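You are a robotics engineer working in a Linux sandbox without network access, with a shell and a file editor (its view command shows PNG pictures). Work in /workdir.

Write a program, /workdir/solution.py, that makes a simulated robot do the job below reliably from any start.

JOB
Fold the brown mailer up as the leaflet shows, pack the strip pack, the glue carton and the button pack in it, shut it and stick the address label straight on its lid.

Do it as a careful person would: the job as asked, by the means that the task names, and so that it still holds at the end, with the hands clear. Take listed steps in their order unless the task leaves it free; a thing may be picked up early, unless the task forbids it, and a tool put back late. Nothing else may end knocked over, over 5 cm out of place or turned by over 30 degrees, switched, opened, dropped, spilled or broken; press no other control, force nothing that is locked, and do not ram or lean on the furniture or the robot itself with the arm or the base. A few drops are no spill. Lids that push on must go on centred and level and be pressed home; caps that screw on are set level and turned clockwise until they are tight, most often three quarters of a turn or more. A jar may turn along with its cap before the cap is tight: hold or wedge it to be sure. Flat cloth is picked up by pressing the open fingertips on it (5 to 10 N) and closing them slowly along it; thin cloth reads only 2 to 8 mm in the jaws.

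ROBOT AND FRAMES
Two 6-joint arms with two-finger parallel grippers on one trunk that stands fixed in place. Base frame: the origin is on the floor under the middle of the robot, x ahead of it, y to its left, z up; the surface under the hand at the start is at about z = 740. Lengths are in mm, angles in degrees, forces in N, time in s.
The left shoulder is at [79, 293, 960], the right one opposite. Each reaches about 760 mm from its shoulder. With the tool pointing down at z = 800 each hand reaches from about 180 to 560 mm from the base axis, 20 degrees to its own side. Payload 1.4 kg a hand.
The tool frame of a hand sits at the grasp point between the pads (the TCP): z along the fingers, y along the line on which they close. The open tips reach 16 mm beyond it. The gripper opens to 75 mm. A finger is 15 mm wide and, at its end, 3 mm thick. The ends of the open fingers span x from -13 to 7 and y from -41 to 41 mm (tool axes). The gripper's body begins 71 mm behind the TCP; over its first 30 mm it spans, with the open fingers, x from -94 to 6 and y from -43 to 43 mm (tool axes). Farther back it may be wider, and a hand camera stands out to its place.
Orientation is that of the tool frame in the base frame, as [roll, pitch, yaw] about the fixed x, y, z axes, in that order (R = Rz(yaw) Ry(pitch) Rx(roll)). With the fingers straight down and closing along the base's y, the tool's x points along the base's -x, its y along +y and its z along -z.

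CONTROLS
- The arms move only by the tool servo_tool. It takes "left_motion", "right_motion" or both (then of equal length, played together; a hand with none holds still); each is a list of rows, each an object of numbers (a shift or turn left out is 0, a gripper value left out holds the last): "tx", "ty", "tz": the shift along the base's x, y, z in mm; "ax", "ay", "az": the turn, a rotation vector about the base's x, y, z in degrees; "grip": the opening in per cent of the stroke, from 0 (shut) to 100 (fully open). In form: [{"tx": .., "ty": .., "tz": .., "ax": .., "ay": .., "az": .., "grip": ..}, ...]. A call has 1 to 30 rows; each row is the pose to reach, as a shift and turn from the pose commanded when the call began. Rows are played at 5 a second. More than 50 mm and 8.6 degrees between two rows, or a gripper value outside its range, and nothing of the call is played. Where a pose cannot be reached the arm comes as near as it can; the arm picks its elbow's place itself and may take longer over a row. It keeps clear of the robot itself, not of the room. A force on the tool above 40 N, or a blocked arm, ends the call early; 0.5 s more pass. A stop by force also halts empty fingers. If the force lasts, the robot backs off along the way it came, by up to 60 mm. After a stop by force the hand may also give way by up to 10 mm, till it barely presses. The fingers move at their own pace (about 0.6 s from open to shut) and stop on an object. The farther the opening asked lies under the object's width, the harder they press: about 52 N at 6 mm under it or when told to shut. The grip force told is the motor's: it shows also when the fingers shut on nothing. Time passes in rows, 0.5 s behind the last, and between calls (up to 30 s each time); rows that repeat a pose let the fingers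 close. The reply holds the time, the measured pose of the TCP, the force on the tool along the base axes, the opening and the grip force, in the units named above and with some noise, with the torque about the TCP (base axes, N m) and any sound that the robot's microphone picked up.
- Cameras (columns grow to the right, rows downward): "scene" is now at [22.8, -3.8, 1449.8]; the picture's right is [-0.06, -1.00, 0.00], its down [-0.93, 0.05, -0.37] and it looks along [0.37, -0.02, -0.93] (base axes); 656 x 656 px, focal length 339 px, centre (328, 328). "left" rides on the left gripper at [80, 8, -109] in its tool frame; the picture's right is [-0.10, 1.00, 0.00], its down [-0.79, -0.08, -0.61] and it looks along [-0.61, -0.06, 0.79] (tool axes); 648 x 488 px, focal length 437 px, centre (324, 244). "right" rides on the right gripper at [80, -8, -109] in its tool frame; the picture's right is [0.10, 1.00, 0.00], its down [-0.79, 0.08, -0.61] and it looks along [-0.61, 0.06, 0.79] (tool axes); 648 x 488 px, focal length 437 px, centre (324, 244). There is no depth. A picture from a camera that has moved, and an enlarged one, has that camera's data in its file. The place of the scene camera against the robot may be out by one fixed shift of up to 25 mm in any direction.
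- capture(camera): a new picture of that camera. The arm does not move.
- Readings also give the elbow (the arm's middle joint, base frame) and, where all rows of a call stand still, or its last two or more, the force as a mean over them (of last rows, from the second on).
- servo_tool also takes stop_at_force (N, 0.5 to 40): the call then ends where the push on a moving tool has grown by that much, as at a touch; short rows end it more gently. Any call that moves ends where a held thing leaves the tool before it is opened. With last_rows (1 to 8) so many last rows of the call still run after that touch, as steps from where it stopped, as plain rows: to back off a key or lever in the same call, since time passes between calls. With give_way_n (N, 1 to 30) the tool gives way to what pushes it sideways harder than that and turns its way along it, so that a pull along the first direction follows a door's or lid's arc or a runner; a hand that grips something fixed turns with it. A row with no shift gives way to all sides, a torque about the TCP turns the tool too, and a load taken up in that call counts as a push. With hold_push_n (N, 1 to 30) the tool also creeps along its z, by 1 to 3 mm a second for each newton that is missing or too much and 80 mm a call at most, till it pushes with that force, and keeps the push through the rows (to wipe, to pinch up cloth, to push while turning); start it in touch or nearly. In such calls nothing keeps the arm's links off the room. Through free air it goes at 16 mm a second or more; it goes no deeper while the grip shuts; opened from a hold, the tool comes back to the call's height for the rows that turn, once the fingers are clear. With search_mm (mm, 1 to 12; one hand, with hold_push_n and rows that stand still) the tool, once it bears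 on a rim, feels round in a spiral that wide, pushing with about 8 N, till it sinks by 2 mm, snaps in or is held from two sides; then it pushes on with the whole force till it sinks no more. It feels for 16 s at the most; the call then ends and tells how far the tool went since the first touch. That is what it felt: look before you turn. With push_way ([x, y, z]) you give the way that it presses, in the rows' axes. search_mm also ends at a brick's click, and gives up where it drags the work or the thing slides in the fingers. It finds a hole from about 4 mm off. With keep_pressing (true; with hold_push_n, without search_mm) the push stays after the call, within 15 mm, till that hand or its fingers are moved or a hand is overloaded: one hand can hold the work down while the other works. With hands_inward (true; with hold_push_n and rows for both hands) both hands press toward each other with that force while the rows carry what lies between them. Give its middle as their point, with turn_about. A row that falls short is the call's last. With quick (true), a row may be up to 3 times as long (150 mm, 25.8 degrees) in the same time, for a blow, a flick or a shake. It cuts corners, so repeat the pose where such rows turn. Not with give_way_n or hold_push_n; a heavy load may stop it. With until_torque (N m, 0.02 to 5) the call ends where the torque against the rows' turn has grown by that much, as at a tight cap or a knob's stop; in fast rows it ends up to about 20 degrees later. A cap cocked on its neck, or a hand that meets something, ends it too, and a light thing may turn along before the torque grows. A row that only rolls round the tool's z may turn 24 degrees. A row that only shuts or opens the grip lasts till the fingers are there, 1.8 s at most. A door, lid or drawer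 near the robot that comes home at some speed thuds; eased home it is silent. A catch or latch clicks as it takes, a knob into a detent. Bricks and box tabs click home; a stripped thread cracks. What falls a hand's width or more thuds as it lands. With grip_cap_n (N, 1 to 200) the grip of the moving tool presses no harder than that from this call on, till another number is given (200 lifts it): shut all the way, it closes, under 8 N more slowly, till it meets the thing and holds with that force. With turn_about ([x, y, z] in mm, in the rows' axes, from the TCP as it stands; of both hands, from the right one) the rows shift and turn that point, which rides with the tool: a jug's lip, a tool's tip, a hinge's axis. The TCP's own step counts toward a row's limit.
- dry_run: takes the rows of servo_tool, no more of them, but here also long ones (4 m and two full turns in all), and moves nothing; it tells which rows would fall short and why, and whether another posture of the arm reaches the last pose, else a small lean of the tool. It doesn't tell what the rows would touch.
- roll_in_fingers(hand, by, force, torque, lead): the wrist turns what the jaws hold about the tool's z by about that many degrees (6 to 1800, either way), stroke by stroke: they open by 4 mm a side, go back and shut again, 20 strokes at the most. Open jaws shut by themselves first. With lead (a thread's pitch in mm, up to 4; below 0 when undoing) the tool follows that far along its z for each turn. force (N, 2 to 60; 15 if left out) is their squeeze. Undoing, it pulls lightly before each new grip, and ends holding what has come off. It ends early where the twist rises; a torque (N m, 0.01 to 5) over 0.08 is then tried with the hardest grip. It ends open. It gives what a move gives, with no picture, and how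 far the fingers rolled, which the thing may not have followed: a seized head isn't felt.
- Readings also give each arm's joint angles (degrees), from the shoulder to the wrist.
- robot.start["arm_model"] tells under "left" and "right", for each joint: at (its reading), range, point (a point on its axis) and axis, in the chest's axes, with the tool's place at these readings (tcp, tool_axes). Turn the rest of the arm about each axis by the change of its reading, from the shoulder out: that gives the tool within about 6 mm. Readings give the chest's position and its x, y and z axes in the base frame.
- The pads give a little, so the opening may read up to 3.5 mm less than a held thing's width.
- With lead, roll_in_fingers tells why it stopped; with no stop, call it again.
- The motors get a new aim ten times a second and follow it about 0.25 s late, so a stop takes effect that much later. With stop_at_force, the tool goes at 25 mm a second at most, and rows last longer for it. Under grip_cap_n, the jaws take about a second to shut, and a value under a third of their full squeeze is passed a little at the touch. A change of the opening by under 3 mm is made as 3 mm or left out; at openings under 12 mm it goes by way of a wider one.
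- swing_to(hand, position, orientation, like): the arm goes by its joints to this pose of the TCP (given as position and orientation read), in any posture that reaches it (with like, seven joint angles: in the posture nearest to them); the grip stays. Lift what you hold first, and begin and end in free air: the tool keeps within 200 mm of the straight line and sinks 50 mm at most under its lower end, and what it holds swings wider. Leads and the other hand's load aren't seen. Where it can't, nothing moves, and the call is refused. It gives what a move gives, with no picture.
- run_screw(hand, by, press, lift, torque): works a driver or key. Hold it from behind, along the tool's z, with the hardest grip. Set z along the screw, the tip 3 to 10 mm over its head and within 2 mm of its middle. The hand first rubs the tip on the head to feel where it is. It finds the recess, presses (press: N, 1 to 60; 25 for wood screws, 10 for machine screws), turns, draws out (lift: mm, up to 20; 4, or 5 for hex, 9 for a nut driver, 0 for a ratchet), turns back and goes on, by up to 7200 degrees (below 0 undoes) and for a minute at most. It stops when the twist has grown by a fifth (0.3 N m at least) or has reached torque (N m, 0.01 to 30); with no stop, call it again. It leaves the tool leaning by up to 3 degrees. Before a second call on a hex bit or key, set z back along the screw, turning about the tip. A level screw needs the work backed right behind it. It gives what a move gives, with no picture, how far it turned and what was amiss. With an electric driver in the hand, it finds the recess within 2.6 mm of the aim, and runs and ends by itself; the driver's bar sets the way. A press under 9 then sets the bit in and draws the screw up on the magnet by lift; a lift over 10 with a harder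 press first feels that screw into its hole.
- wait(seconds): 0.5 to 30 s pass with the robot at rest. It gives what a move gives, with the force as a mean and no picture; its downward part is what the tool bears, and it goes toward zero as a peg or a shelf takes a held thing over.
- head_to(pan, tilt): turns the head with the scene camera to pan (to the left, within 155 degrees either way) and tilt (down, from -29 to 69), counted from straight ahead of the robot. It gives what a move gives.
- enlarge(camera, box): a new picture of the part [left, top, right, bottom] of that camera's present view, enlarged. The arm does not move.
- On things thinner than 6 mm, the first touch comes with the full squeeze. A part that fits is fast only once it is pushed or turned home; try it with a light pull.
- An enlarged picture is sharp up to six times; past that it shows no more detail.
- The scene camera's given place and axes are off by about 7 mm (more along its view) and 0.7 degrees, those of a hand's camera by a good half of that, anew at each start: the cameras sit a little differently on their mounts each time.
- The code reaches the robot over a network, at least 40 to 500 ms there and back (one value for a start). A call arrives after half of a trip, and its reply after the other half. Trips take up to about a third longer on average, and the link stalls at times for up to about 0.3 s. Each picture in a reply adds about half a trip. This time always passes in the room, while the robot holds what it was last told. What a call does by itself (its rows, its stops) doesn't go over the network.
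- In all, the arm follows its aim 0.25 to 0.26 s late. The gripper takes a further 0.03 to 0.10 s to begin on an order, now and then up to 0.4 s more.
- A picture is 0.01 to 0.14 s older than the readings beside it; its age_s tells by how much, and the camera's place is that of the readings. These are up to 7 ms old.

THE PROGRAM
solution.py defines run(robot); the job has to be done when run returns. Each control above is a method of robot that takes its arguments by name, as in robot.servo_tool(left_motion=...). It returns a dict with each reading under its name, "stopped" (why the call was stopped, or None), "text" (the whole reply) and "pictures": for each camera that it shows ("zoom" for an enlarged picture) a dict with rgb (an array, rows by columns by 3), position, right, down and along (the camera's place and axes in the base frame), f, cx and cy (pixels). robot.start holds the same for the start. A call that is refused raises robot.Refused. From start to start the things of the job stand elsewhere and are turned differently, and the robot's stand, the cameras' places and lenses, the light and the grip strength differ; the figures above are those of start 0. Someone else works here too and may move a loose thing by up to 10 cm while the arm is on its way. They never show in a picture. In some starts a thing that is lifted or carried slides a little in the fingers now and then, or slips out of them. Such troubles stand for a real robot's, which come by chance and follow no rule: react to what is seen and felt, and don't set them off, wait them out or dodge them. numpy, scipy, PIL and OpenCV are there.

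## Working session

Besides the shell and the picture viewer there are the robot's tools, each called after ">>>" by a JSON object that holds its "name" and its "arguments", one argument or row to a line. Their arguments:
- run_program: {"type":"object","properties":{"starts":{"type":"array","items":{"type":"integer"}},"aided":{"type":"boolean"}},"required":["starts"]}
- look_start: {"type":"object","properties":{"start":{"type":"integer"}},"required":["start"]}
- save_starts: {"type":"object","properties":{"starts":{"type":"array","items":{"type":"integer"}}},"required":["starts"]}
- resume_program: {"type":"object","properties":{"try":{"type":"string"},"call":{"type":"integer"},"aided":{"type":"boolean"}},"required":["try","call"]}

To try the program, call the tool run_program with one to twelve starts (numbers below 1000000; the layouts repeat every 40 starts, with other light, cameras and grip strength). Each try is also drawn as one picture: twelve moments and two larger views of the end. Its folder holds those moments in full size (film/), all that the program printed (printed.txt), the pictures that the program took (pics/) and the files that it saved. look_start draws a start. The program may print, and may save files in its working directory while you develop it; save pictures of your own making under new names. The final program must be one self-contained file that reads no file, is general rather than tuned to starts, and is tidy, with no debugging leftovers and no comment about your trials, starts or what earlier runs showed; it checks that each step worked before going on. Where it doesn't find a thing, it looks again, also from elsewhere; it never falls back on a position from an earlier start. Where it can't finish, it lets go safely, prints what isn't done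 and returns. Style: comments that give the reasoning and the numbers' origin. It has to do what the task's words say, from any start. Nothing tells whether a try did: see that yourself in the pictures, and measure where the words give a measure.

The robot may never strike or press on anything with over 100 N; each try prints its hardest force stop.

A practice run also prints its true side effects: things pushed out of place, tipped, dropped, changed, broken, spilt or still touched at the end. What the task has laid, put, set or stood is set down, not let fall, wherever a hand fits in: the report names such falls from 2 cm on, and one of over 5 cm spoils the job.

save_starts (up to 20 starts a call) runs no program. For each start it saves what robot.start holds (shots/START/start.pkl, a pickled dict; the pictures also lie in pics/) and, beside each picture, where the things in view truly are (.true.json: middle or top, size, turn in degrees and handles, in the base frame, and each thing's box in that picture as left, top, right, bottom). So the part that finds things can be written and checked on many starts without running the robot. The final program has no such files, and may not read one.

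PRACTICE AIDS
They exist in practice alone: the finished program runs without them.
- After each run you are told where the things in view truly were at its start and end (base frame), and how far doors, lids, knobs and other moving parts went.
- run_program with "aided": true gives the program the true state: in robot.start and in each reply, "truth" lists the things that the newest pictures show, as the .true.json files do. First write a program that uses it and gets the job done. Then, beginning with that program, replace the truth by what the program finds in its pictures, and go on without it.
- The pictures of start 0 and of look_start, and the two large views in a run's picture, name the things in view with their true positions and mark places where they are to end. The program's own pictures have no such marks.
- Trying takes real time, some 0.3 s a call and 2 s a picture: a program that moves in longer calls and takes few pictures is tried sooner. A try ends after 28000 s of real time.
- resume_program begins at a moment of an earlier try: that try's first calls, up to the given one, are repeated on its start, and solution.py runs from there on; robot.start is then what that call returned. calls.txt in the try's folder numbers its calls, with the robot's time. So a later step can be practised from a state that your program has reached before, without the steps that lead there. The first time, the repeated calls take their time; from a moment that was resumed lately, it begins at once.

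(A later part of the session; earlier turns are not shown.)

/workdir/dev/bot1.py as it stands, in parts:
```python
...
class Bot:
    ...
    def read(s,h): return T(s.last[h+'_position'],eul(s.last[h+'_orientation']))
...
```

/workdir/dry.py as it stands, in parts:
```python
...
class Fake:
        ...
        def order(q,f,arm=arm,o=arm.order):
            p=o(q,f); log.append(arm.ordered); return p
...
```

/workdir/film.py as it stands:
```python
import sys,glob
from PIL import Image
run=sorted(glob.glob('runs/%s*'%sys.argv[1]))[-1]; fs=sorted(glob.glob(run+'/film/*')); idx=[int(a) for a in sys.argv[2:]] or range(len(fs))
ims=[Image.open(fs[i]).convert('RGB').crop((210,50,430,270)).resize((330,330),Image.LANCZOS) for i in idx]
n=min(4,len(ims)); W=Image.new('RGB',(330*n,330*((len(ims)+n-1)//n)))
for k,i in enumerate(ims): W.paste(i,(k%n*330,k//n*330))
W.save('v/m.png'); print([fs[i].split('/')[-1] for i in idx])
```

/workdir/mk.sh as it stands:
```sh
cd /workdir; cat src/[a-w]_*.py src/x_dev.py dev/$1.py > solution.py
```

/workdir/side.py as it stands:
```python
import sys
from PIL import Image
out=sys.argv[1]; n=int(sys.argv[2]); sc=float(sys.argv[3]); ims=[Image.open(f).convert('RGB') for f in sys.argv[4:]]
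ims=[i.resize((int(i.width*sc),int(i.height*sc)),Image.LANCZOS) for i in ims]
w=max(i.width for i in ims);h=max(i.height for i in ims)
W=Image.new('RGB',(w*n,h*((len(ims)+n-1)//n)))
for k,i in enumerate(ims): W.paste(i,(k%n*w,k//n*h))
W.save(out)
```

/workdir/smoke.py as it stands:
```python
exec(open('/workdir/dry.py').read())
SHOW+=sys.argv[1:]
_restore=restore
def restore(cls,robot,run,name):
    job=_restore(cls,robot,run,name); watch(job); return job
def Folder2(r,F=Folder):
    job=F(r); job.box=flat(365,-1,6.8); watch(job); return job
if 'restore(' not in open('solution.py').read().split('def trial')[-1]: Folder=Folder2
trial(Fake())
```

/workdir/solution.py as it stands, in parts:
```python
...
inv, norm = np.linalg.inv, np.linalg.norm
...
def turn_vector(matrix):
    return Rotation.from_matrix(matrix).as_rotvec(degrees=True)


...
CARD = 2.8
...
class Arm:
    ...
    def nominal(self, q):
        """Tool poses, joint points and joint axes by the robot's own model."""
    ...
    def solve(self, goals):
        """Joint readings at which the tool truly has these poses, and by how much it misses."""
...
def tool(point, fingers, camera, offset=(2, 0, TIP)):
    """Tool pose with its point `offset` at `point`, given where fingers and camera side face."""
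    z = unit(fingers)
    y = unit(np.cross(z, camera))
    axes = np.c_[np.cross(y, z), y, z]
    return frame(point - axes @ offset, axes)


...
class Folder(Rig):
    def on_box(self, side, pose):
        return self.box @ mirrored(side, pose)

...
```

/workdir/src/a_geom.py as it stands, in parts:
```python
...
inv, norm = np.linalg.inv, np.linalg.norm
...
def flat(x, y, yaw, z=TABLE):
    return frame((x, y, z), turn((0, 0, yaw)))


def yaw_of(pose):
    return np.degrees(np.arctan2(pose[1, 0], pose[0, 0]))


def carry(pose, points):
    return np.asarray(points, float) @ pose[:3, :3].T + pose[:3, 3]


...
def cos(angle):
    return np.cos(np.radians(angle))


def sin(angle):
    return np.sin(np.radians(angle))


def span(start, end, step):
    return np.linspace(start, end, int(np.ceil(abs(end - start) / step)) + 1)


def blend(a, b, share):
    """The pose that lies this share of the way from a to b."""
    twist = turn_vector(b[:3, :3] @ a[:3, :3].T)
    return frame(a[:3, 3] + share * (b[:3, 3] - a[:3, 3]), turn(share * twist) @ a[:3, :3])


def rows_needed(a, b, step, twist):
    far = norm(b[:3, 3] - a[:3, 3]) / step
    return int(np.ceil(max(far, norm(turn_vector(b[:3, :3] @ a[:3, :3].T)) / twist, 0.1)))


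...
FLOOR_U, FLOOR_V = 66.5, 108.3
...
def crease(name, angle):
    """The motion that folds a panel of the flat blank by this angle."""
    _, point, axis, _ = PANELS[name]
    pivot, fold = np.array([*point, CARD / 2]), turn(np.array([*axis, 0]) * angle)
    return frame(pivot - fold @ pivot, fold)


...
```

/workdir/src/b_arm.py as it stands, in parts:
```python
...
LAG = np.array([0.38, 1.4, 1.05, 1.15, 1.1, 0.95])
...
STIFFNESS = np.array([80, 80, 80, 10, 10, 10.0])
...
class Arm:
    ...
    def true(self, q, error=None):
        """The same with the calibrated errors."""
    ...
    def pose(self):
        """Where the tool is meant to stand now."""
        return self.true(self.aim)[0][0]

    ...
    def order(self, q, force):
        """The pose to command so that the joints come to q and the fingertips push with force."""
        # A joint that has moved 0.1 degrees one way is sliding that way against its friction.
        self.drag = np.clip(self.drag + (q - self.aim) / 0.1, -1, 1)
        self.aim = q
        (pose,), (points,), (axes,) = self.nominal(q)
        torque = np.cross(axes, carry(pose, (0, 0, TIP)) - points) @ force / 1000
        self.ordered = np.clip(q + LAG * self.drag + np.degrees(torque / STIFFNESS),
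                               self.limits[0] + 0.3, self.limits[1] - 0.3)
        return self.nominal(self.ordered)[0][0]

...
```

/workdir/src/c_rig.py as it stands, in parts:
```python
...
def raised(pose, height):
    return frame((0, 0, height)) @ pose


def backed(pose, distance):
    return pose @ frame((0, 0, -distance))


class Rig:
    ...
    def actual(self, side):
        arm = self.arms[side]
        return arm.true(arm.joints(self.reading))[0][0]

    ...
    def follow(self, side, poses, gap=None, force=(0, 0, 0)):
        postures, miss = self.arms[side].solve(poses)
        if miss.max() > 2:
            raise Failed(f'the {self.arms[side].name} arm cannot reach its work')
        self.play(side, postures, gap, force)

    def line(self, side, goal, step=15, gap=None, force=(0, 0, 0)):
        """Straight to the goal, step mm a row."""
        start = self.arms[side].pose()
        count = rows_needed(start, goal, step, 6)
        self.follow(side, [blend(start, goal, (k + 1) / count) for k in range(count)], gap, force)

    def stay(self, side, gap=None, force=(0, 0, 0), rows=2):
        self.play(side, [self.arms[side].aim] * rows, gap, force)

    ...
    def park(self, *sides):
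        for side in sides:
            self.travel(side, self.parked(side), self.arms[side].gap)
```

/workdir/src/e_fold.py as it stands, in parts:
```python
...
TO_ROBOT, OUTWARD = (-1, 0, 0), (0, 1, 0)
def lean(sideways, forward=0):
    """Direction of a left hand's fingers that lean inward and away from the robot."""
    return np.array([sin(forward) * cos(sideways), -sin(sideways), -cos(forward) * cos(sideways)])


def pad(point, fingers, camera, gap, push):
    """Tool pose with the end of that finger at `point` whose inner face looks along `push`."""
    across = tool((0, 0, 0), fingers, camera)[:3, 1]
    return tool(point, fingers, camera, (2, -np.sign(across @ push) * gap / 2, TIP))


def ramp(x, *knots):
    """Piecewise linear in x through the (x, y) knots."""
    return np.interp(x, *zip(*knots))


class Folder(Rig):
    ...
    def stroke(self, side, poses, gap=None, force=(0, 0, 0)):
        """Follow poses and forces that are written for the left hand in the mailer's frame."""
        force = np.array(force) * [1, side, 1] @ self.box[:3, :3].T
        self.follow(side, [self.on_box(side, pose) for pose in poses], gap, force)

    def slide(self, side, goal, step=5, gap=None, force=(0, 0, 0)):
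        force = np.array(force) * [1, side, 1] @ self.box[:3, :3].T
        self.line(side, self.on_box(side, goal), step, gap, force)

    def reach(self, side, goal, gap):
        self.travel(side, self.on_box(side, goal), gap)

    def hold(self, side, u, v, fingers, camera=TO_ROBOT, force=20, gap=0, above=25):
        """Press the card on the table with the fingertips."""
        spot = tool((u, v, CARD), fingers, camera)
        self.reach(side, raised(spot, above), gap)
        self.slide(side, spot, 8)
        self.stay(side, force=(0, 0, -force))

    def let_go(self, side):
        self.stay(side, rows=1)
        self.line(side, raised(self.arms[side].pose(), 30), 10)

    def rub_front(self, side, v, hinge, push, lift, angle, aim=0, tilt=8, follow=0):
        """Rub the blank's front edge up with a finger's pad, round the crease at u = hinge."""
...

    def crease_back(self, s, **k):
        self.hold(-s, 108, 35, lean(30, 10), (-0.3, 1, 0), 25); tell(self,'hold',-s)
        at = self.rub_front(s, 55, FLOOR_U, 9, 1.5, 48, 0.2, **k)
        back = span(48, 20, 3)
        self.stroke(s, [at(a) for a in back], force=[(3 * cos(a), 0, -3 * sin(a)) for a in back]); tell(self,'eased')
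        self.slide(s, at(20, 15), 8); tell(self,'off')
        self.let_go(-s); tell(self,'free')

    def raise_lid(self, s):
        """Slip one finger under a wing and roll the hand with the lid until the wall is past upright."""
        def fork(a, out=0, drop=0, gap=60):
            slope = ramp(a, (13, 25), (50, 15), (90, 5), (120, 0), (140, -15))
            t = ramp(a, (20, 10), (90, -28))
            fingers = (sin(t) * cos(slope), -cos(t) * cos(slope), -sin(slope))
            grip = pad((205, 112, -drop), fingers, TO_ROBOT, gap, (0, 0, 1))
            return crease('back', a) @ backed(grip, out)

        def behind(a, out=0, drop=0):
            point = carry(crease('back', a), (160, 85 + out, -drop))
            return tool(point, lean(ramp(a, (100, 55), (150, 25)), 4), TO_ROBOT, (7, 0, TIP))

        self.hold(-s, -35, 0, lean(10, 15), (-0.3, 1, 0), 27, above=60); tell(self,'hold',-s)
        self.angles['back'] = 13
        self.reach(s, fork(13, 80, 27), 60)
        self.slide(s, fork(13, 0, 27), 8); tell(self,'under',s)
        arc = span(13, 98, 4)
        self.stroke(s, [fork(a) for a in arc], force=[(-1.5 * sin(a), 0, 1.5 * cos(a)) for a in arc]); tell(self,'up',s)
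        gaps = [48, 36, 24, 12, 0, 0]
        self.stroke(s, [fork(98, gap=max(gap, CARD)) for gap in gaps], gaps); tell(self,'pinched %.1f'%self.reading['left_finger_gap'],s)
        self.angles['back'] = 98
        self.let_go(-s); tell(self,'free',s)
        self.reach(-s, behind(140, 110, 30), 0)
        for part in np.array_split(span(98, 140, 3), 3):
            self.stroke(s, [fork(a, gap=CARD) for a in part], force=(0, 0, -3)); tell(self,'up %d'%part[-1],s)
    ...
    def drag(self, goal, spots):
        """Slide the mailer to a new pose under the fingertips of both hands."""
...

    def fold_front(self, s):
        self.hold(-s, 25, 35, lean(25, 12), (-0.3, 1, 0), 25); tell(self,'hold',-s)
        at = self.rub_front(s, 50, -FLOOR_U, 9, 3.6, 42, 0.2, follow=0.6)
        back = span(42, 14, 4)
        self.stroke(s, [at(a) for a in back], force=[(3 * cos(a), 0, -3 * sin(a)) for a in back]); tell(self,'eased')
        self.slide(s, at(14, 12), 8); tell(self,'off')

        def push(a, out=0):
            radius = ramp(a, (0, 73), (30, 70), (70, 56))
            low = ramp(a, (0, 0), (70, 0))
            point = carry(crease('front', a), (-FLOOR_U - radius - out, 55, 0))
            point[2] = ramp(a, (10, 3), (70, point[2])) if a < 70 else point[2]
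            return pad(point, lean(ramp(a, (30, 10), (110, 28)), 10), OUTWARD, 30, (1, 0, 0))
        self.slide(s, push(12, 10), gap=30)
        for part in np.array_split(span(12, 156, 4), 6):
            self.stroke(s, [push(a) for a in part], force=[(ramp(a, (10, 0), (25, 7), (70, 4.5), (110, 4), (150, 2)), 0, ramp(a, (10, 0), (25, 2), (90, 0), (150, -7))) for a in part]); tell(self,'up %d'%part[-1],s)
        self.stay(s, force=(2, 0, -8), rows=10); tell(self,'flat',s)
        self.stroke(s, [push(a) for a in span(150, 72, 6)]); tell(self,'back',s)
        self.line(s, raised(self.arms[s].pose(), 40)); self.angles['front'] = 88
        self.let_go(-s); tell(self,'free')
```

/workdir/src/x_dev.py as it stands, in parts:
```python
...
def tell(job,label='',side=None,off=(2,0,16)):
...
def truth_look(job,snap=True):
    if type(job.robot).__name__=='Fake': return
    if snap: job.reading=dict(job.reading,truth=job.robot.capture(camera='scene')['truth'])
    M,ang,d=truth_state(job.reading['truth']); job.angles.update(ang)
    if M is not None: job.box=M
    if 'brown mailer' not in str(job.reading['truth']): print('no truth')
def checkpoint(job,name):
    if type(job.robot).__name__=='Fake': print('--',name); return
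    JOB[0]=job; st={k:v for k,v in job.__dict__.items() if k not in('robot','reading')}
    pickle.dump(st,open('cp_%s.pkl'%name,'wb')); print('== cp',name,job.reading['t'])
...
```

```bash
cd /workdir && python3 - <<'E'
s=open('src/e_fold.py').read()
i=s.index('    def fold_front(self, s):')
s=s[:i]+'''    def crease_front(self, s):
        self.hold(-s, 50, 35, lean(28, -5), (-0.3, 1, 0), 25); tell(self,'hold',-s)
        at = self.rub_front(s, 55, -FLOOR_U, 9, 3.6, 42, 0.3, follow=0.6)
        back = span(42, 14, 4)
        self.stroke(s, [at(a) for a in back], force=[(3 * cos(a), 0, -3 * sin(a)) for a in back]); tell(self,'eased')
        self.slide(s, at(14, 12), 8); tell(self,'off')
        self.let_go(-s); tell(self,'free')

    def fold_front(self, s):
        self.hold(-s, 25, 40, lean(30, 16), (0.1, 1, 0), 24); tell(self,'hold',-s)

        def push(a, out=0):
            radius = ramp(a, (0, 73), (30, 70), (70, 56))
            point = carry(crease('front', a), (-FLOOR_U - radius - out, 55, 0))
            point[2] = ramp(a, (10, 3), (70, carry(crease('front', 70), (-FLOOR_U - 56, 0, 0))[2])) if a < 70 else point[2]
            return pad(point, lean(ramp(a, (30, 10), (110, 38)), ramp(a, (50, 8), (110, 20))), OUTWARD, 30, (1, 0, 0))
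        self.reach(s, raised(push(12, 12), 30), 30)
        self.slide(s, push(12, 12), 6)
        for part in np.array_split(span(12, 156, 4), 6):
            self.stroke(s, [push(a) for a in part], force=[(ramp(a, (10, 0), (25, 6), (70, 4.5), (110, 4), (150, 2)), 0, ramp(a, (10, 0), (25, 1), (90, 0), (150, -7))) for a in part]); tell(self,'up %d'%part[-1],s)
        self.stay(s, force=(2, 0, -8), rows=10); tell(self,'flat',s)
        self.stroke(s, [push(a) for a in span(150, 72, 6)]); tell(self,'back',s)
        self.line(s, raised(self.arms[s].pose(), 40)); self.angles['front'] = 88
        self.let_go(-s); tell(self,'free')
'''
s=s.replace("def crease_back(self, s, **k):","def crease_back(self, s):").replace("0.2, **k)","0.2, follow=0.6)")
open('src/e_fold.py','w').write(s)
E
cat > dev/f1.py <<'E'
def trial(robot):
    job=restore(Folder,robot,'026_start36','creased'); truth_look(job,False)
    job.crease_front(1); truth_look(job,False); checkpoint(job,'creased')
    job.raise_lid(1); job.park(1,-1); truth_look(job); tell(job,'end'); checkpoint(job,'back')
    job.drag(flat(410,10,0),{1:(-20,190),-1:(-20,190)}); truth_look(job,False); checkpoint(job,'dragged')
    job.fold_front(1); job.park(1,-1); truth_look(job); tell(job,'end'); checkpoint(job,'front')
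E
sh mk.sh f1; python3 smoke.py lid tuck back; tail -5 runs/026_start36/calls.txt | cut -c1-150; tail -12 runs/026_start36/printed.txt
```

```text
473 L 5   {'PLATE': '27@4'}
474 L 1   {'PLATE': '26@0'}
479 L 4   {'ARM': '21@3'}
479 L 4   {'ARM': '23@0'}
-- creased
504 R 8   {'arm': '-27@7', 'ARM': '-29@7'}
504 R 8   {'arm': '-46@4', 'ARM': '-47@7'}
504 R 2   {'arm': '-39@0', 'ARM': '-56@0'}
40 76.7 s servo_tool
41 78.0 s servo_tool
42 81.9 s servo_tool
43 86.8 s servo_tool
44 87.1 s capture
58 up 6[-4.5 -6.  -4.2] [ 4.5  1.5 -0.8] box[365.4  -0.6   6.6   7. ] back=7
60 up 12[-10.2   1.6  -5.5] [ 4.1  0.9 -3.1] box[366.4  -0.4   6.6  12. ] back=12 front=2
62 up 18[-9.9  0.2 -4.2] [ 4.1  0.2 -2.3] box[368.   -0.4   6.5  17. ] back=17 front=5 Rout=2
63 up 24[-9.9  0.  -3.9] [ 4.2 -0.4 -3.4] box[370.    0.    6.4  22. ] back=22 front=7
65 up 30[-8.9  0.6 -3.1] [ 3.2 -0.7 -5. ] box[372.6   0.4   6.6  27. ] back=27
67 up 36[-16.    5.3   2.7] [ 3.  -0.5 -5.1] box[376.4   0.8   6.5  33. ] back=33
69 up 42[-16.7   4.6   2.3] [ 3.6 -0.6 -4.3] box[381.    1.4   6.3  39. ] back=39
71 up 48[-15.7   4.3   2.5] [ 3.  -0.9 -5. ] box[385.2   2.    6.3  45. ] back=45
74 eased  box[370.    0.2   6.4  21. ] back=21 front=2 Lout=2
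75 off  box[368.   -0.2   6.3  15. ] back=15
78 free 
== cp creased 86.8Traceback (most recent call last):
  File "/workdir/smoke.py", line 9, in <module>
    trial(Fake())
    ~~~~~^^^^^^^^
  File "<string>", line 632, in trial
  File "<string>", line 506, in raise_lid
  File "<string>", line 451, in reach
  File "<string>", line 407, in travel
sol.Failed: the left arm has no free way
```

```bash
cd /workdir && python3 - <<'E'
s=open('src/e_fold.py').read()
s=s.replace("self.hold(-s, 50, 35, lean(28, -5), (-0.3, 1, 0), 25)","self.hold(-s, 55, 40, lean(30, -8), (-0.3, 1, 0), 25)")
s=s.replace("""        self.slide(s, at(14, 12), 8); tell(self,'off')
        self.let_go(-s); tell(self,'free')
""","""        self.slide(s, at(14, 12), 8); tell(self,'off')
        self.let_go(-s); tell(self,'free')
        self.park(s)
""")
open('src/e_fold.py','w').write(s)
E
sed -i "s/job.crease_front(1); truth/job.box=flat(368,-0.2,6.3); job.crease_front(1); truth/" dev/f1.py
sh mk.sh f1; python3 smoke.py 
```

```text
473 L 5   {'PLATE': '27@4'}
474 L 1   {'PLATE': '26@0'}
-- creased
516 L 5   {'PLATE': '27@4'}
521 L 7  J6=3@6 {'plate': '28@5', 'PLATE': '26@2'}
633 L 21  J6=3@0 {'plate': '28@0'}
-- back
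534 L 17  J4=2@3 {}
-- dragged
572 L 7   {'arm': '20@6'}
572 L 6   {'arm': '15@2'}
572 L 6   {'arm': '23@0'}
572 L 6   {'arm': '26@0'}
572 L 6   {'arm': '23@5'}
572 L 6   {'arm': '14@5'}
573 L 10   {'arm': '14@0'}
574 L 14   {'arm': '17@0'}
575 L 3   {'arm': '29@0'}
576 R 3   {'arm': '27@2', 'ARM': '26@2'}
635 L 19   {'arm': '27@0', 'ARM': '26@0'}
635 R 24  J4=3@19 {}
-- front
```

>>> {"name": "resume_program", "arguments": {
  "try": "026_start36",
  "call": 44,
  "aided": true
}}

```text
start 36: the program ran to its end; ended at 126 s after 18 calls; force stops 0; side effects: ml board was pushed out of place; ml box is still touched; picture: runs/031_start36/film.png
truly, at the start (base frame, mm): brown mailer middle [365.0, -1.0, 741.0], turned -83.0 degrees; strip pack middle [617.0, 342.0, 757.0], turned -90.0 degrees; brown mailer inside top [369.0, 0.0, 743.0], turned -83.0 degrees; glue carton middle [542.0, 343.0, 757.0], turned -90.0 degrees; button pack middle [467.0, 343.0, 757.0], turned -90.0 degrees; address label middle [374.0, -343.0, 815.0], turned -82.0 degrees; brown mailer right front ear middle [280.0, -147.0, 741.0], turned to -0.0 degrees (shut 90.0, open 0.0); brown mailer right outer wall middle [382.0, -145.0, 741.0], turned to 0.0 degrees (shut 90.0, open 0.0); brown mailer front wall middle [263.0, -13.0, 741.0], turned to 0.0 degrees (shut 90.0, open 0.0); brown mailer right wall top middle [387.0, -184.0, 741.0], turned to 0.0 degrees (shut 90.0, open 0.0); brown mailer right inner wall middle [391.0, -223.0, 741.0], turned to 0.0 degrees (shut 90.0, open 0.0); brown mailer right back ear middle [482.0, -123.0, 741.0], turned to 0.0 degrees (shut 90.0, open 0.0); brown mailer back wall middle [467.0, 11.0, 741.0], turned to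 -0.0 degrees (shut 90.0, open 0.0); brown mailer left front ear middle [248.0, 121.0, 741.0], turned to -0.0 degrees (shut 90.0, open 0.0); label feeder middle [406.0, -338.0, 777.0], turned -82.0 degrees; brown mailer left outer wall middle [348.0, 143.0, 741.0], turned to 0.0 degrees (shut 90.0, open 0.0)
truly, at the end (base frame, mm): brown mailer middle [417.0, 91.0, 741.0], turned -99.0 degrees; strip pack middle [702.0, 391.0, 757.0], turned -98.0 degrees; brown mailer inside top [421.0, 90.0, 743.0], turned -99.0 degrees; glue carton middle [628.0, 401.0, 757.0], turned -97.0 degrees; button pack middle [553.0, 410.0, 757.0], turned -97.0 degrees; address label middle [374.0, -343.0, 815.0], turned -82.0 degrees; brown mailer front wall middle [315.0, 106.0, 742.0], turned to 1.0 degrees (shut 90.0, open 0.0); brown mailer back wall middle [517.0, 75.0, 751.0], turned to 14.5 degrees (shut 90.0, open 0.0); brown mailer right front ear middle [296.0, -27.0, 742.0], turned to 0.1 degrees (shut 90.0, open 0.0); brown mailer left front ear middle [336.0, 240.0, 742.0], turned to 0.1 degrees (shut 90.0, open 0.0); brown mailer right outer wall middle [395.0, -53.0, 742.0], turned to 0.3 degrees (shut 90.0, open 0.0); brown mailer left outer wall middle [439.0, 234.0, 742.0], turned to 0.3 degrees (shut 90.0, open 0.0); brown mailer left wall top middle [445.0, 273.0, 742.0], turned to -0.3 degrees (shut 90.0, open 0.0); brown mailer left back ear middle [536.0, 209.0, 750.0], turned to 0.0 degrees (shut 90.0, open 0.0); brown mailer left inner wall middle [450.0, 312.0, 742.0], turned to -0.4 degrees (shut 90.0, open 0.0); brown mailer lid middle [614.0, 60.0, 776.0], turned to -0.3 degrees (shut 90.0, open 0.0)
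truly, parts that move: brown mailer right front ear turns from 90 (shut) to 0 (open) degrees: -0 at the start, -0 to 0.1 on the way, 0.1 at the end; brown mailer right outer wall turns from 90 (shut) to 0 (open) degrees: 0 at the start, 0 to 2.1 on the way, 0.3 at the end; brown mailer front wall turns from 90 (shut) to 0 (open) degrees: 0 at the start, 0 to 14.9 on the way, 1 at the end; brown mailer right wall top turns from 90 (shut) to 0 (open) degrees: 0 at the start, -0.2 to 0 on the way, -0.2 at the end; brown mailer right inner wall turns from 90 (shut) to 0 (open) degrees: 0 at the start, -0.1 to 0 on the way, -0.1 at the end; brown mailer right back ear turns from 90 (shut) to 0 (open) degrees: 0 at the start, 0 to 0.1 on the way, 0.1 at the end; brown mailer back wall turns from 90 (shut) to 0 (open) degrees: -0 at the start, -0 to 15.5 on the way, 14.5 at the end; brown mailer left front ear turns from 90 (shut) to 0 (open) degrees: -0 at the start, -0.1 to 0.1 on the way, 0.1 at the end
94 hold [-4.8 -0.4 -8.1] box[365.   -0.6   6.4   0. ]
103 push [ 1.1  1.  -0.6] Lout=0
105 up 16 [ 1.8  2.6 -2.7] box[367.2   0.4   5.6   4. ] front=5
106 up 29 [-1.5  2.7 -5.2] box[368.    1.    5.3   6. ] front=8
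108 up 42 [-5.6  4.2 -6.4] box[369.6   1.6   4.6   8. ] front=15
110 eased  box[368.8   1.2   4.6   0. ] front=-0 back=14
112 off 
114 free  box[369.2   1.4   4.6   5. ]
== cp creased 118.5
126 hold [-13.9  -4.1 -15.7] box[416.6  91.   -8.7   0. ] Rout=0
FAILED Failed('the left arm cannot reach its work') [633, 506, 451, 389]
```

```bash
cd /workdir && python3 - <<'E'
import glob
from PIL import Image
fs=sorted(glob.glob('runs/031_start36/film/*')); print([f[-11:] for f in fs]); print(Image.open(fs[0]).size)
E
python3 film.py 031 2 3 4 5 6 7 8 9; cat runs/031_start36/calls.txt | tail -20 | cut -c1-100
```

```text
['/00_87s.png', '/01_87s.png', '/02_87s.png', '/03_93s.png', '/04_98s.png', '05_105s.png', '06_105s.png', '07_110s.png', '08_118s.png', '09_126s.png', '10_126s.png', '11_126s.png']
(640, 400)
['02_87s.png', '03_93s.png', '04_98s.png', '05_105s.png', '06_105s.png', '07_110s.png', '08_118s.png', '09_126s.png']
43 86.8 s servo_tool
44 87.1 s capture
45 91.0 s servo_tool
46 92.6 s servo_tool
47 94.2 s servo_tool
48 98.5 s servo_tool
49 100.2 s servo_tool
50 101.2 s servo_tool
51 102.6 s servo_tool
52 104.6 s servo_tool
53 106.2 s servo_tool
54 107.8 s servo_tool
55 110.4 s servo_tool
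56 111.6 s servo_tool
57 113.0 s servo_tool
58 114.4 s servo_tool
59 118.5 s servo_tool
60 121.9 s servo_tool
61 124.3 s servo_tool
62 125.9 s servo_tool
```

View /workdir/v/m.png

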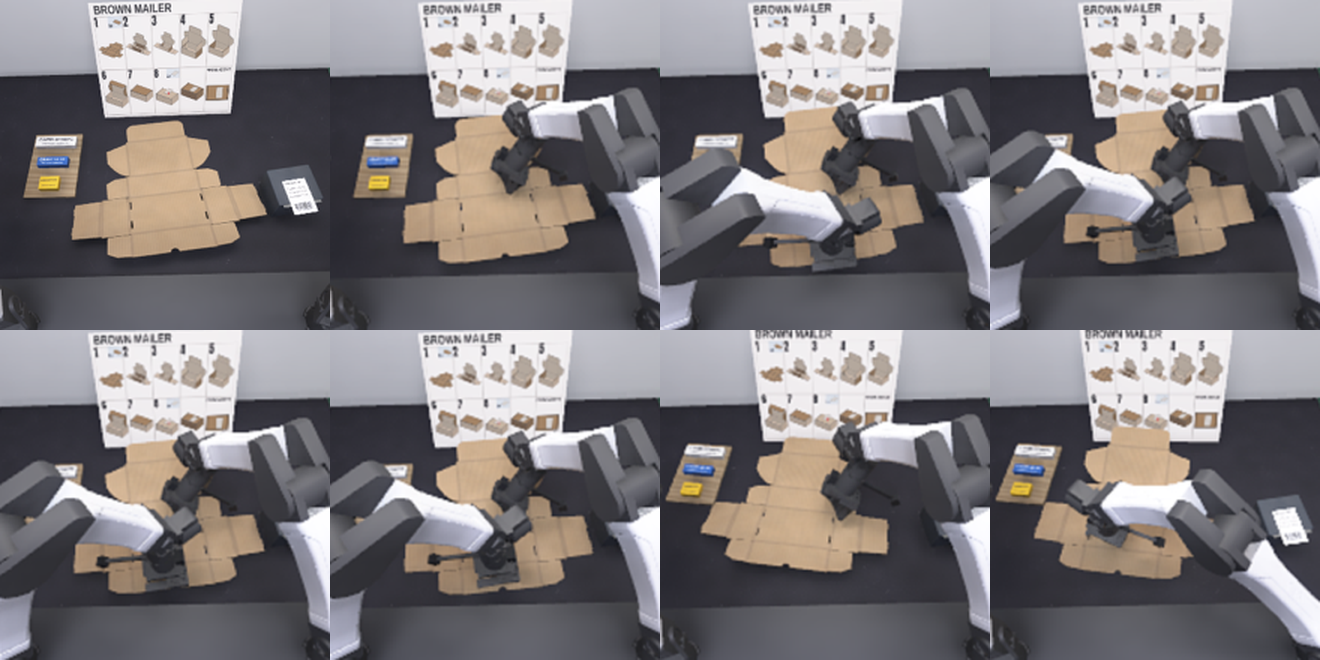

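```bash
cd /workdir && cat > t2.py <<'E'
exec(open('/workdir/dry.py').read())
job=restore(Folder,Fake(),'026_start36','creased'); job.box=flat(368,-0.2,6.3); job.angles['back']=15
pl=job.play; last=[]
def p2(s,q,gap=None,force=(0,0,0)): last[:]=[s,np.array(q)]; pl(s,q,gap,force)
job.play=p2
job.crease_front(1)
s,q=last; P=job.arms[s].true(q)[0]
for p in P[:9]: print(carry(p,(2,30,16)),carry(p,(2,-30,16)))
E
python3 t2.py; python3 side.py v/m.png 2 1 runs/031_start36/film/07_110s.png runs/031_start36/film/08_118s.png
```

```text
[273.7  44.7 757.1] [214.   38.1 757.5]
[293.6  66.  768.5] [234.9  53.6 769. ]
[311.2  89.1 780.1] [254.   71.1 780.5]
[326.4 113.8 791.7] [271.2  90.3 792.1]
[338.8 139.8 803.3] [286.2 111.  803.7]
[348.5 166.7 815. ] [298.9 133.  815.4]
[355.3 194.4 826.7] [309.2 155.9 827.1]
[359.1 222.4 838.4] [317.  179.6 838.8]
[360.  250.3 850.1] [322.3 203.7 850.4]
```

View /workdir/v/m.png

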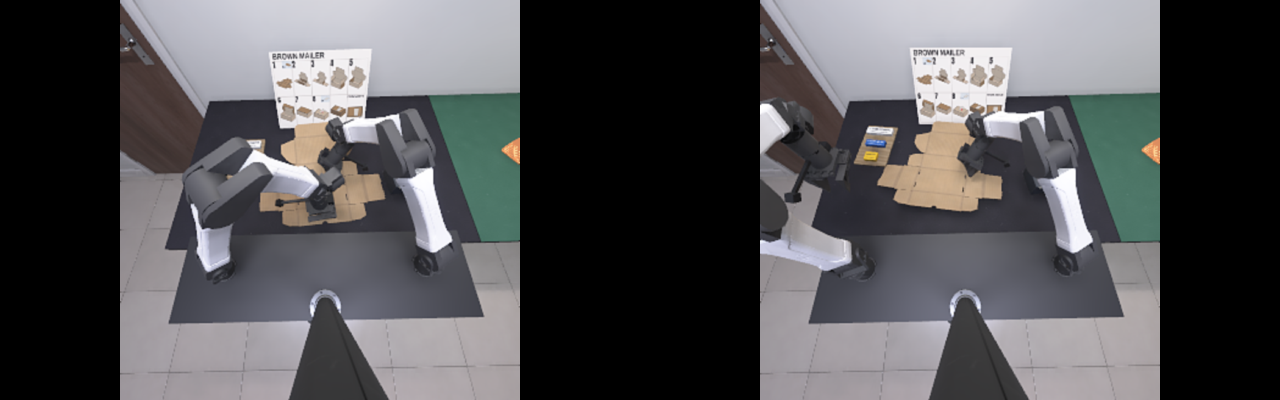

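```bash
cd /workdir
python3 - <<'E'
s=open('src/e_fold.py').read()
i=s.index('    def crease_front(self, s):'); j=s.index('    def fold_front(self, s):')
s=s[:i]+s[j:]
s=s.replace('''        def fork(a, out=0, drop=0, gap=60):
            slope = ramp(a, (13, 25), (50, 15), (90, 5), (120, 0), (140, -15))
            t = ramp(a, (20, 10), (90, -28))
''','''        def fork(a, out=0, drop=0, gap=60, tip=0):
            slope = ramp(a + tip, (13, 25), (50, 15), (90, 5), (120, 0), (140, -15))
            t = ramp(a + tip, (20, 10), (90, -28))
''').replace("return crease('back', a) @ backed(grip, out)","return crease('front', -tip) @ crease('back', a) @ backed(grip, out)")
s=s.replace('''        self.hold(-s, -35, 0, lean(10, 15), (-0.3, 1, 0), 27, above=60); tell(self,'hold',-s)
        self.angles['back'] = 13
        self.reach(s, fork(13, 80, 27), 60)
        self.slide(s, fork(13, 0, 27), 8); tell(self,'under',s)
''','''        self.hold(-s, -84, 0, lean(10, 8), (-0.3, 1, 0), 27, above=60); tell(self,'hold',-s)
        self.angles['back'] = 13
        self.reach(s, fork(13, 80, 27), 60)
        self.slide(s, fork(13, 0, 27), 8); tell(self,'under',s)
        arc = span(0, 52, 2.5)
        for part in np.array_split(arc, 2):
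            self.stroke(s, [fork(13 + min(a, 12), tip=a) for a in part], force=[(-sin(a), 0, cos(a)) for a in part]); tell(self,'tip',s)
        self.stroke(s, [fork(13 + max(a - 30, 0) / 2, tip=a, drop=max(0, 20 - a)) for a in span(52, 10, 3)]); tell(self,'down',s)
        self.let_go(-s); tell(self,'free',s)
        self.slide(s, fork(13, 0, 27), 8); tell(self,'under',s)
        self.hold(-s, -35, 0, lean(10, 15), (-0.3, 1, 0), 27, above=60); tell(self,'hold',-s)
''')
open('src/e_fold.py','w').write(s)
E
cat > dev/f1.py <<'E'
def trial(robot):
    job=restore(Folder,robot,'026_start36','creased'); job.box=flat(368,-0.2,6.3); job.angles['back']=15
    job.raise_lid(1); job.park(1,-1); truth_look(job); tell(job,'end'); checkpoint(job,'back')
    job.drag(flat(410,10,0),{1:(-20,190),-1:(-20,190)}); truth_look(job,False); checkpoint(job,'dragged')
    job.fold_front(1); job.park(1,-1); truth_look(job); tell(job,'end'); checkpoint(job,'front')
E
sh mk.sh f1; python3 smoke.py | grep -v "'arm'"
```

```text
523 L 5   {'PLATE': '27@4'}
528 L 7  J6=3@6 {'plate': '28@5', 'PLATE': '26@2'}
630 L 21  J6=3@0 {'plate': '28@0'}
-- back
541 L 17  J4=2@3 {}
-- dragged
632 R 24  J4=3@19 {}
-- front
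```

>>> {"name": "resume_program", "arguments": {
  "try": "026_start36",
  "call": 44,
  "aided": true
}}

```text
start 36: the program ran to its end; ended at 213 s after 50 calls; force stops 0; side effects: ml box is still touched; picture: runs/032_start36/film.png
truly, at the start (base frame, mm): brown mailer middle [365.0, -1.0, 741.0], turned -83.0 degrees; strip pack middle [617.0, 342.0, 757.0], turned -90.0 degrees; brown mailer inside top [369.0, 0.0, 743.0], turned -83.0 degrees; glue carton middle [542.0, 343.0, 757.0], turned -90.0 degrees; button pack middle [467.0, 343.0, 757.0], turned -90.0 degrees; address label middle [374.0, -343.0, 815.0], turned -82.0 degrees; brown mailer right front ear middle [280.0, -147.0, 741.0], turned to -0.0 degrees (shut 90.0, open 0.0); brown mailer right outer wall middle [382.0, -145.0, 741.0], turned to 0.0 degrees (shut 90.0, open 0.0); brown mailer front wall middle [263.0, -13.0, 741.0], turned to 0.0 degrees (shut 90.0, open 0.0); brown mailer right wall top middle [387.0, -184.0, 741.0], turned to 0.0 degrees (shut 90.0, open 0.0); brown mailer right inner wall middle [391.0, -223.0, 741.0], turned to 0.0 degrees (shut 90.0, open 0.0); brown mailer right back ear middle [482.0, -123.0, 741.0], turned to 0.0 degrees (shut 90.0, open 0.0); brown mailer back wall middle [467.0, 11.0, 741.0], turned to -0.0 degrees (shut 90.0, open 0.0); brown mailer left front ear middle [248.0, 121.0, 741.0], turned to -0.0 degrees (shut 90.0, open 0.0); label feeder middle [406.0, -338.0, 777.0], turned -82.0 degrees; brown mailer left outer wall middle [348.0, 143.0, 741.0], turned to 0.0 degrees (shut 90.0, open 0.0)
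truly, at the end (base frame, mm): brown mailer middle [374.0, 8.0, 741.0], turned -91.0 degrees; strip pack middle [617.0, 343.0, 757.0], turned -90.0 degrees; brown mailer inside top [378.0, 8.0, 743.0], turned -91.0 degrees; glue carton middle [542.0, 343.0, 757.0], turned -90.0 degrees; button pack middle [467.0, 343.0, 757.0], turned -90.0 degrees; address label middle [374.0, -343.0, 815.0], turned -82.0 degrees; brown mailer left wall top middle [377.0, 193.0, 742.0], turned to -0.1 degrees (shut 90.0, open 0.0); brown mailer left inner wall middle [378.0, 232.0, 742.0], turned to 0.2 degrees (shut 90.0, open 0.0); brown mailer left outer wall middle [377.0, 153.0, 742.0], turned to 0.0 degrees (shut 90.0, open 0.0); brown mailer back wall middle [458.0, 7.0, 774.0], turned to 61.9 degrees (shut 90.0, open 0.0); brown mailer left back ear middle [463.0, 141.0, 771.0], turned to -8.2 degrees (shut 90.0, open 0.0); brown mailer right outer wall middle [372.0, -137.0, 742.0], turned to 0.0 degrees (shut 90.0, open 0.0); brown mailer right back ear middle [459.0, -128.0, 771.0], turned to -8.2 degrees (shut 90.0, open 0.0); brown mailer front wall middle [273.0, 10.0, 751.0], turned to 14.6 degrees (shut 90.0, open 0.0); brown mailer left front ear middle [276.0, 145.0, 750.0], turned to 0.0 degrees (shut 90.0, open 0.0); brown mailer right wall top middle [371.0, -177.0, 742.0], turned to 0.1 degrees (shut 90.0, open 0.0)
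truly, parts that move: brown mailer right front ear turns from 90 (shut) to 0 (open) degrees: -0 at the start, -0 to 0.7 on the way, 0.4 at the end; brown mailer right outer wall turns from 90 (shut) to 0 (open) degrees: 0 at the start, -0.3 to 3.6 on the way, 0 at the end; brown mailer front wall turns from 90 (shut) to 0 (open) degrees: 0 at the start, 0 to 42.6 on the way, 14.6 at the end; brown mailer right wall top turns from 90 (shut) to 0 (open) degrees: 0 at the start, -0.1 to 0.5 on the way, 0.1 at the end; brown mailer right inner wall turns from 90 (shut) to 0 (open) degrees: 0 at the start, -0.1 to 0.1 on the way, 0.1 at the end; brown mailer right back ear turns from 90 (shut) to 0 (open) degrees: 0 at the start, -29.7 to 0.1 on the way, -8.2 at the end; brown mailer back wall turns from 90 (shut) to 0 (open) degrees: -0 at the start, -0 to 149.4 on the way, 61.9 at the end; brown mailer left front ear turns from 90 (shut) to 0 (open) degrees: -0 at the start, -0.1 to 0.1 on the way, 0 at the end
96 hold [-12.6  -3.4  -7.1] box[365.   -0.4   6.4   0. ] front=0
102 under [-1.2  1.5  0.1]
106 tip [ 0.9  1.7 -5.8] box[362.6  -0.8   6.5  16. ] front=16 Lwin=10 lid=3 back=35
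108 tip [1.  0.5 0.6] box[347.4  -2.4   6.6  43. ] front=43 Lwin=6 Rout=4 back=37
112 down [-0.5  1.2 -3.9] box[364.4  -0.6   6.6   8. ] Lwin=1 front=8 lid=0 back=17
115 free [ 0.7  1.1 -3.8] front=13 Rout=1
118 under [0.9 0.  0.5] box[364.2  -1.4   6.6   3. ] Lout=0
123 hold [-12.1  -3.  -12. ] box[364.2  -1.6   6.6   0. ] back=15
129 up [-3.7  2.  -5.3] Lwin=5 back=94 lid=5
131 pinched 2.2 [ 1.3  1.8 -2.9] back=92
133 free [ 0.7  1.2 -1.7] box[362.   -3.    5.9   1. ]
142 up 110 [-2.2  3.  -1.7] box[360.   -1.3   7.4   0. ] Lwin=1 lid=7
144 up 125 [-0.7  2.1  1.4] box[357.   -1.7   5.3   0. ] Lwin=-2
146 up 140 [ 1.  -1.1  1.9] box[359.7  -6.7   3.4   0. ] Lwin=-14
150 taken [-0.4 -4.8 -8. ] Rbe=-3 back=137 lid=4 Lbe=-3
152 opened [-1.4  3.  -5.6] box[356.6  -8.    1.8   0. ] Lwin=0 Rbe=-1 back=134 Lbe=-1 lid=2
154 out [ 5.  -1.4  5.3]
156 up 156 [9.1 7.  5.3] Rbe=-4 back=139
158 up 176 [13.9 20.4 29.6] back=144 Rbe=-15
160 flat [ 9.3 19.8 23.2] Rbe=-30 back=149
163 up 142 [ 4.4  0.9 -0.5] box[351.7  -9.3   0.2   0. ] Rbe=-13 back=126
165 up 107 [-1.5 -2.9 -2.6] box[340.2  -9.9  -3.8   0. ] back=86
167 up 78 [0.7 0.7 1.7]
169 out  Lbe=-13
178 end 
== cp back 177.8
195 drag[36.6  1.1 32.  12.8]  box[349.    0.3  -1.1   0. ] Rbe=-7 Lbe=-7
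196 drag[ 1.3 -6.2  3.1  1.5]  box[375.3   8.3  -0.8   0. ]
197 drag[ 1.9 -3.5  2.9  1.7]  Rout=-0
== cp dragged 199.0
FAILED Failed('an arm was stopped on its way') [632, 560, 458, 354, 339]
stopped in row 5 (right hand): the arm was blocked (hand on something outside); the commanded pose is now the measured one ['left_force: [0.5, -0.6, 1.0]', 'left_joint angles: [15.8, 37.8, 0.0, 99.2, 44.2, 83.5, -15.5]', 'right_force: [0.6, -1.3, 6.9]', 'right_joint angles: [39.4, 30.3, 0.0, 127.7, -14.3, 74.5, -53.8]', "right joints allow a turn about the tool's z of: [180.0, -60.0]", 'stops so far: 1', 'stopped in row 5 (right hand): the arm was blocked (hand on something outside); the commanded pose is now the measured one']
```

```bash
cd /workdir && python3 film.py 032 4 5 6 7 8 9 10 11
```

```text
['04_119s.png', '05_129s.png', '06_149s.png', '07_158s.png', '08_178s.png', '09_178s.png', '10_206s.png', '11_213s.png']
```

View /workdir/v/m.png

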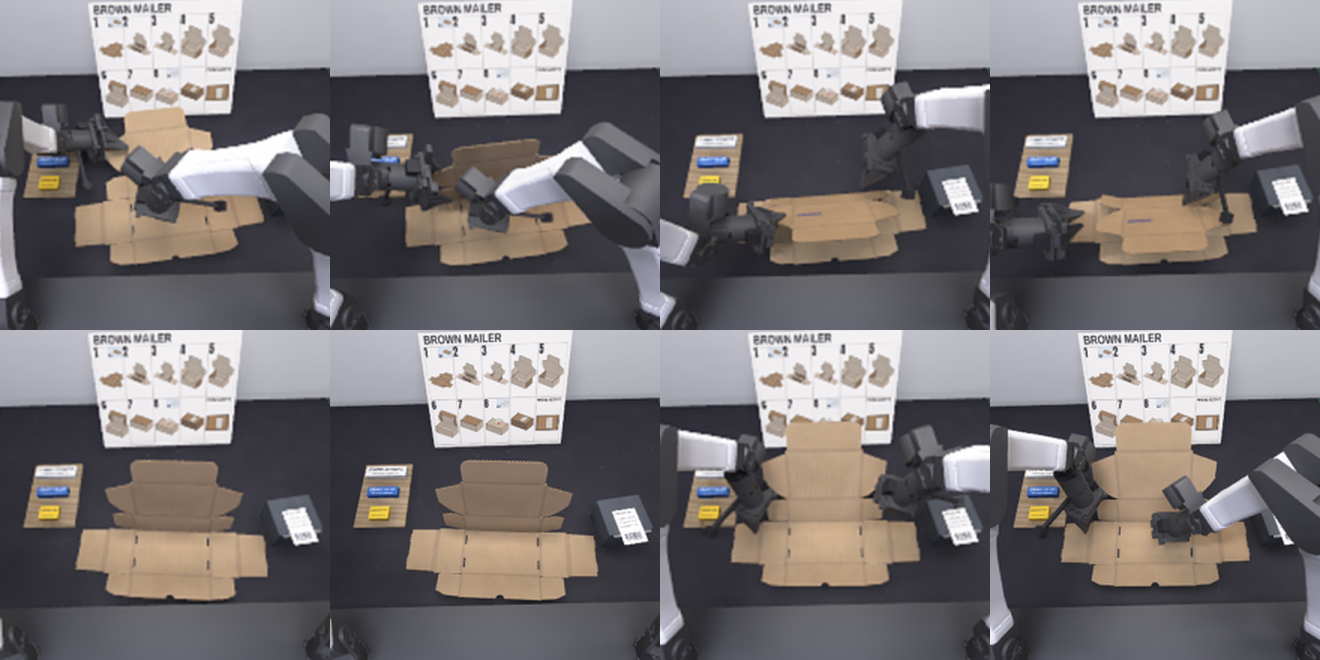

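```bash
cd /workdir && sed -n '/^def trial/,$p' runs/026_start36/solution.py
grep -n "177.8\|capture" runs/032_start36/calls.txt | head; cat > t2.py <<'E'
exec(open('/workdir/dry.py').read())
job=Folder(Fake())
for name,box,u,v,l,cam,f in [('blocked now',flat(375,8,-1),25,40,lean(30,16),(.1,1,0),24),('ok crease',flat(365,-1,6.8),108,35,lean(30,10),(-.3,1,0),25),('ok lid',flat(365,-1,6.8),-35,0,lean(10,15),(-.3,1,0),27),('ok',flat(365,-1,6.8),-84,0,lean(10,8),(-.3,1,0),27),('ok 031',flat(365,-1,6.8),55,40,lean(30,-8),(-.3,1,0),25)]:
    job.box=box; A=job.arms[-1]; q=A.solve([job.on_box(-1,tool((u,v,CARD),l,cam))])[0][0]; A.aim=q; A.drag*=0
    c=A.order(q,np.array([0,0,-f])); n=A.nominal(q)[0][0]; print(name,norm(c[:3,3]-n[:3,3]),norm(turn_vector(c[:3,:3]@n[:3,:3].T)),A.ordered-q)
E
python3 t2.py
```

```text
def trial(robot):
    job=Folder(robot)
    for s in (1,-1): job.arms[s].error=PAR36[s]
    job.park(1,-1); truth_look(job); checkpoint(job,'start')
    job.crease_back(1); truth_look(job,False)
    if job.angles.get('back',0)<10: job.crease_back(1,follow=.6)
    job.park(1,-1); truth_look(job); checkpoint(job,'creased')
3:3 6.0 s capture
44:44 87.1 s capture
79:79 177.8 s servo_tool
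80:80 178.1 s capture
blocked now 149.88188911255816 27.82414459311195 [ 0.   7.1  4.6 15.6  1.   2. ]
ok crease 139.35199638952997 23.218578128370485 [0.  8.6 4.9 8.9 6.  0. ]
ok lid 106.70144800898072 18.625885230405274 [ 0.   7.4  4.3  6.3 -4.8  1.4]
ok 81.74565101949892 13.527722655486773 [ 0.   6.7  3.8  2.8 -2.5  0.6]
ok 031 93.3569375110245 13.157135027948575 [ 0.   7.7  3.8 -1.5  9.3 -1.8]
```

```bash
cd /workdir && python3 - <<'E'
s=open('src/b_arm.py').read()
s=s.replace('''        self.ordered = np.clip(q + LAG * self.drag + np.degrees(torque / STIFFNESS),
                               self.limits[0] + 0.3, self.limits[1] - 0.3)
''','''        wind = np.degrees(torque / STIFFNESS)
        # A tool that stands some 25 degrees off its command counts as blocked.
        wind /= max(1, norm(wind @ axes) / 21)
        self.ordered = np.clip(q + LAG * self.drag + wind, self.limits[0] + 0.3, self.limits[1] - 0.3)
''')
open('src/b_arm.py','w').write(s)
E
cat > dev/f2.py <<'E'
def trial(robot):
    job=restore(Folder,robot,'026_start36','start'); s=1
    for gap,press,u,ff in ((70,10,0,.4),(0,10,0,.4),(70,18,0,.4)):
        print('--',gap,press)
        job.hold(s,u,0,lean(0),(-1,0.5,0),press,gap); tell(job,'hold',s)
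        b0=job.box; grip=inv(b0)@job.arms[s].pose(); cur=b0
        for d in (flat(-50,0,0,0),flat(-50,0,15,0),flat(0,0,0,0)):
            goal=b0@d; n=rows_needed(cur,goal,8,2.5); way=(goal[:3,3]-cur[:3,3]); way/=max(1,norm(way))
            job.follow(s,[blend(cur,goal,(k+1)/n)@grip for k in range(n)],force=way*ff*press+[0,0,-press]); cur=goal
            a=job.actual(s)@inv(grip); tell(job,'hand%s'%np.r_[a[:2,3],yaw_of(a)],s)
        job.let_go(s); tell(job,'free'); truth_look(job,False)
E
sh mk.sh f2; python3 smoke.py
```

```text
-- 70 10
-- 0 10
-- 70 18
```

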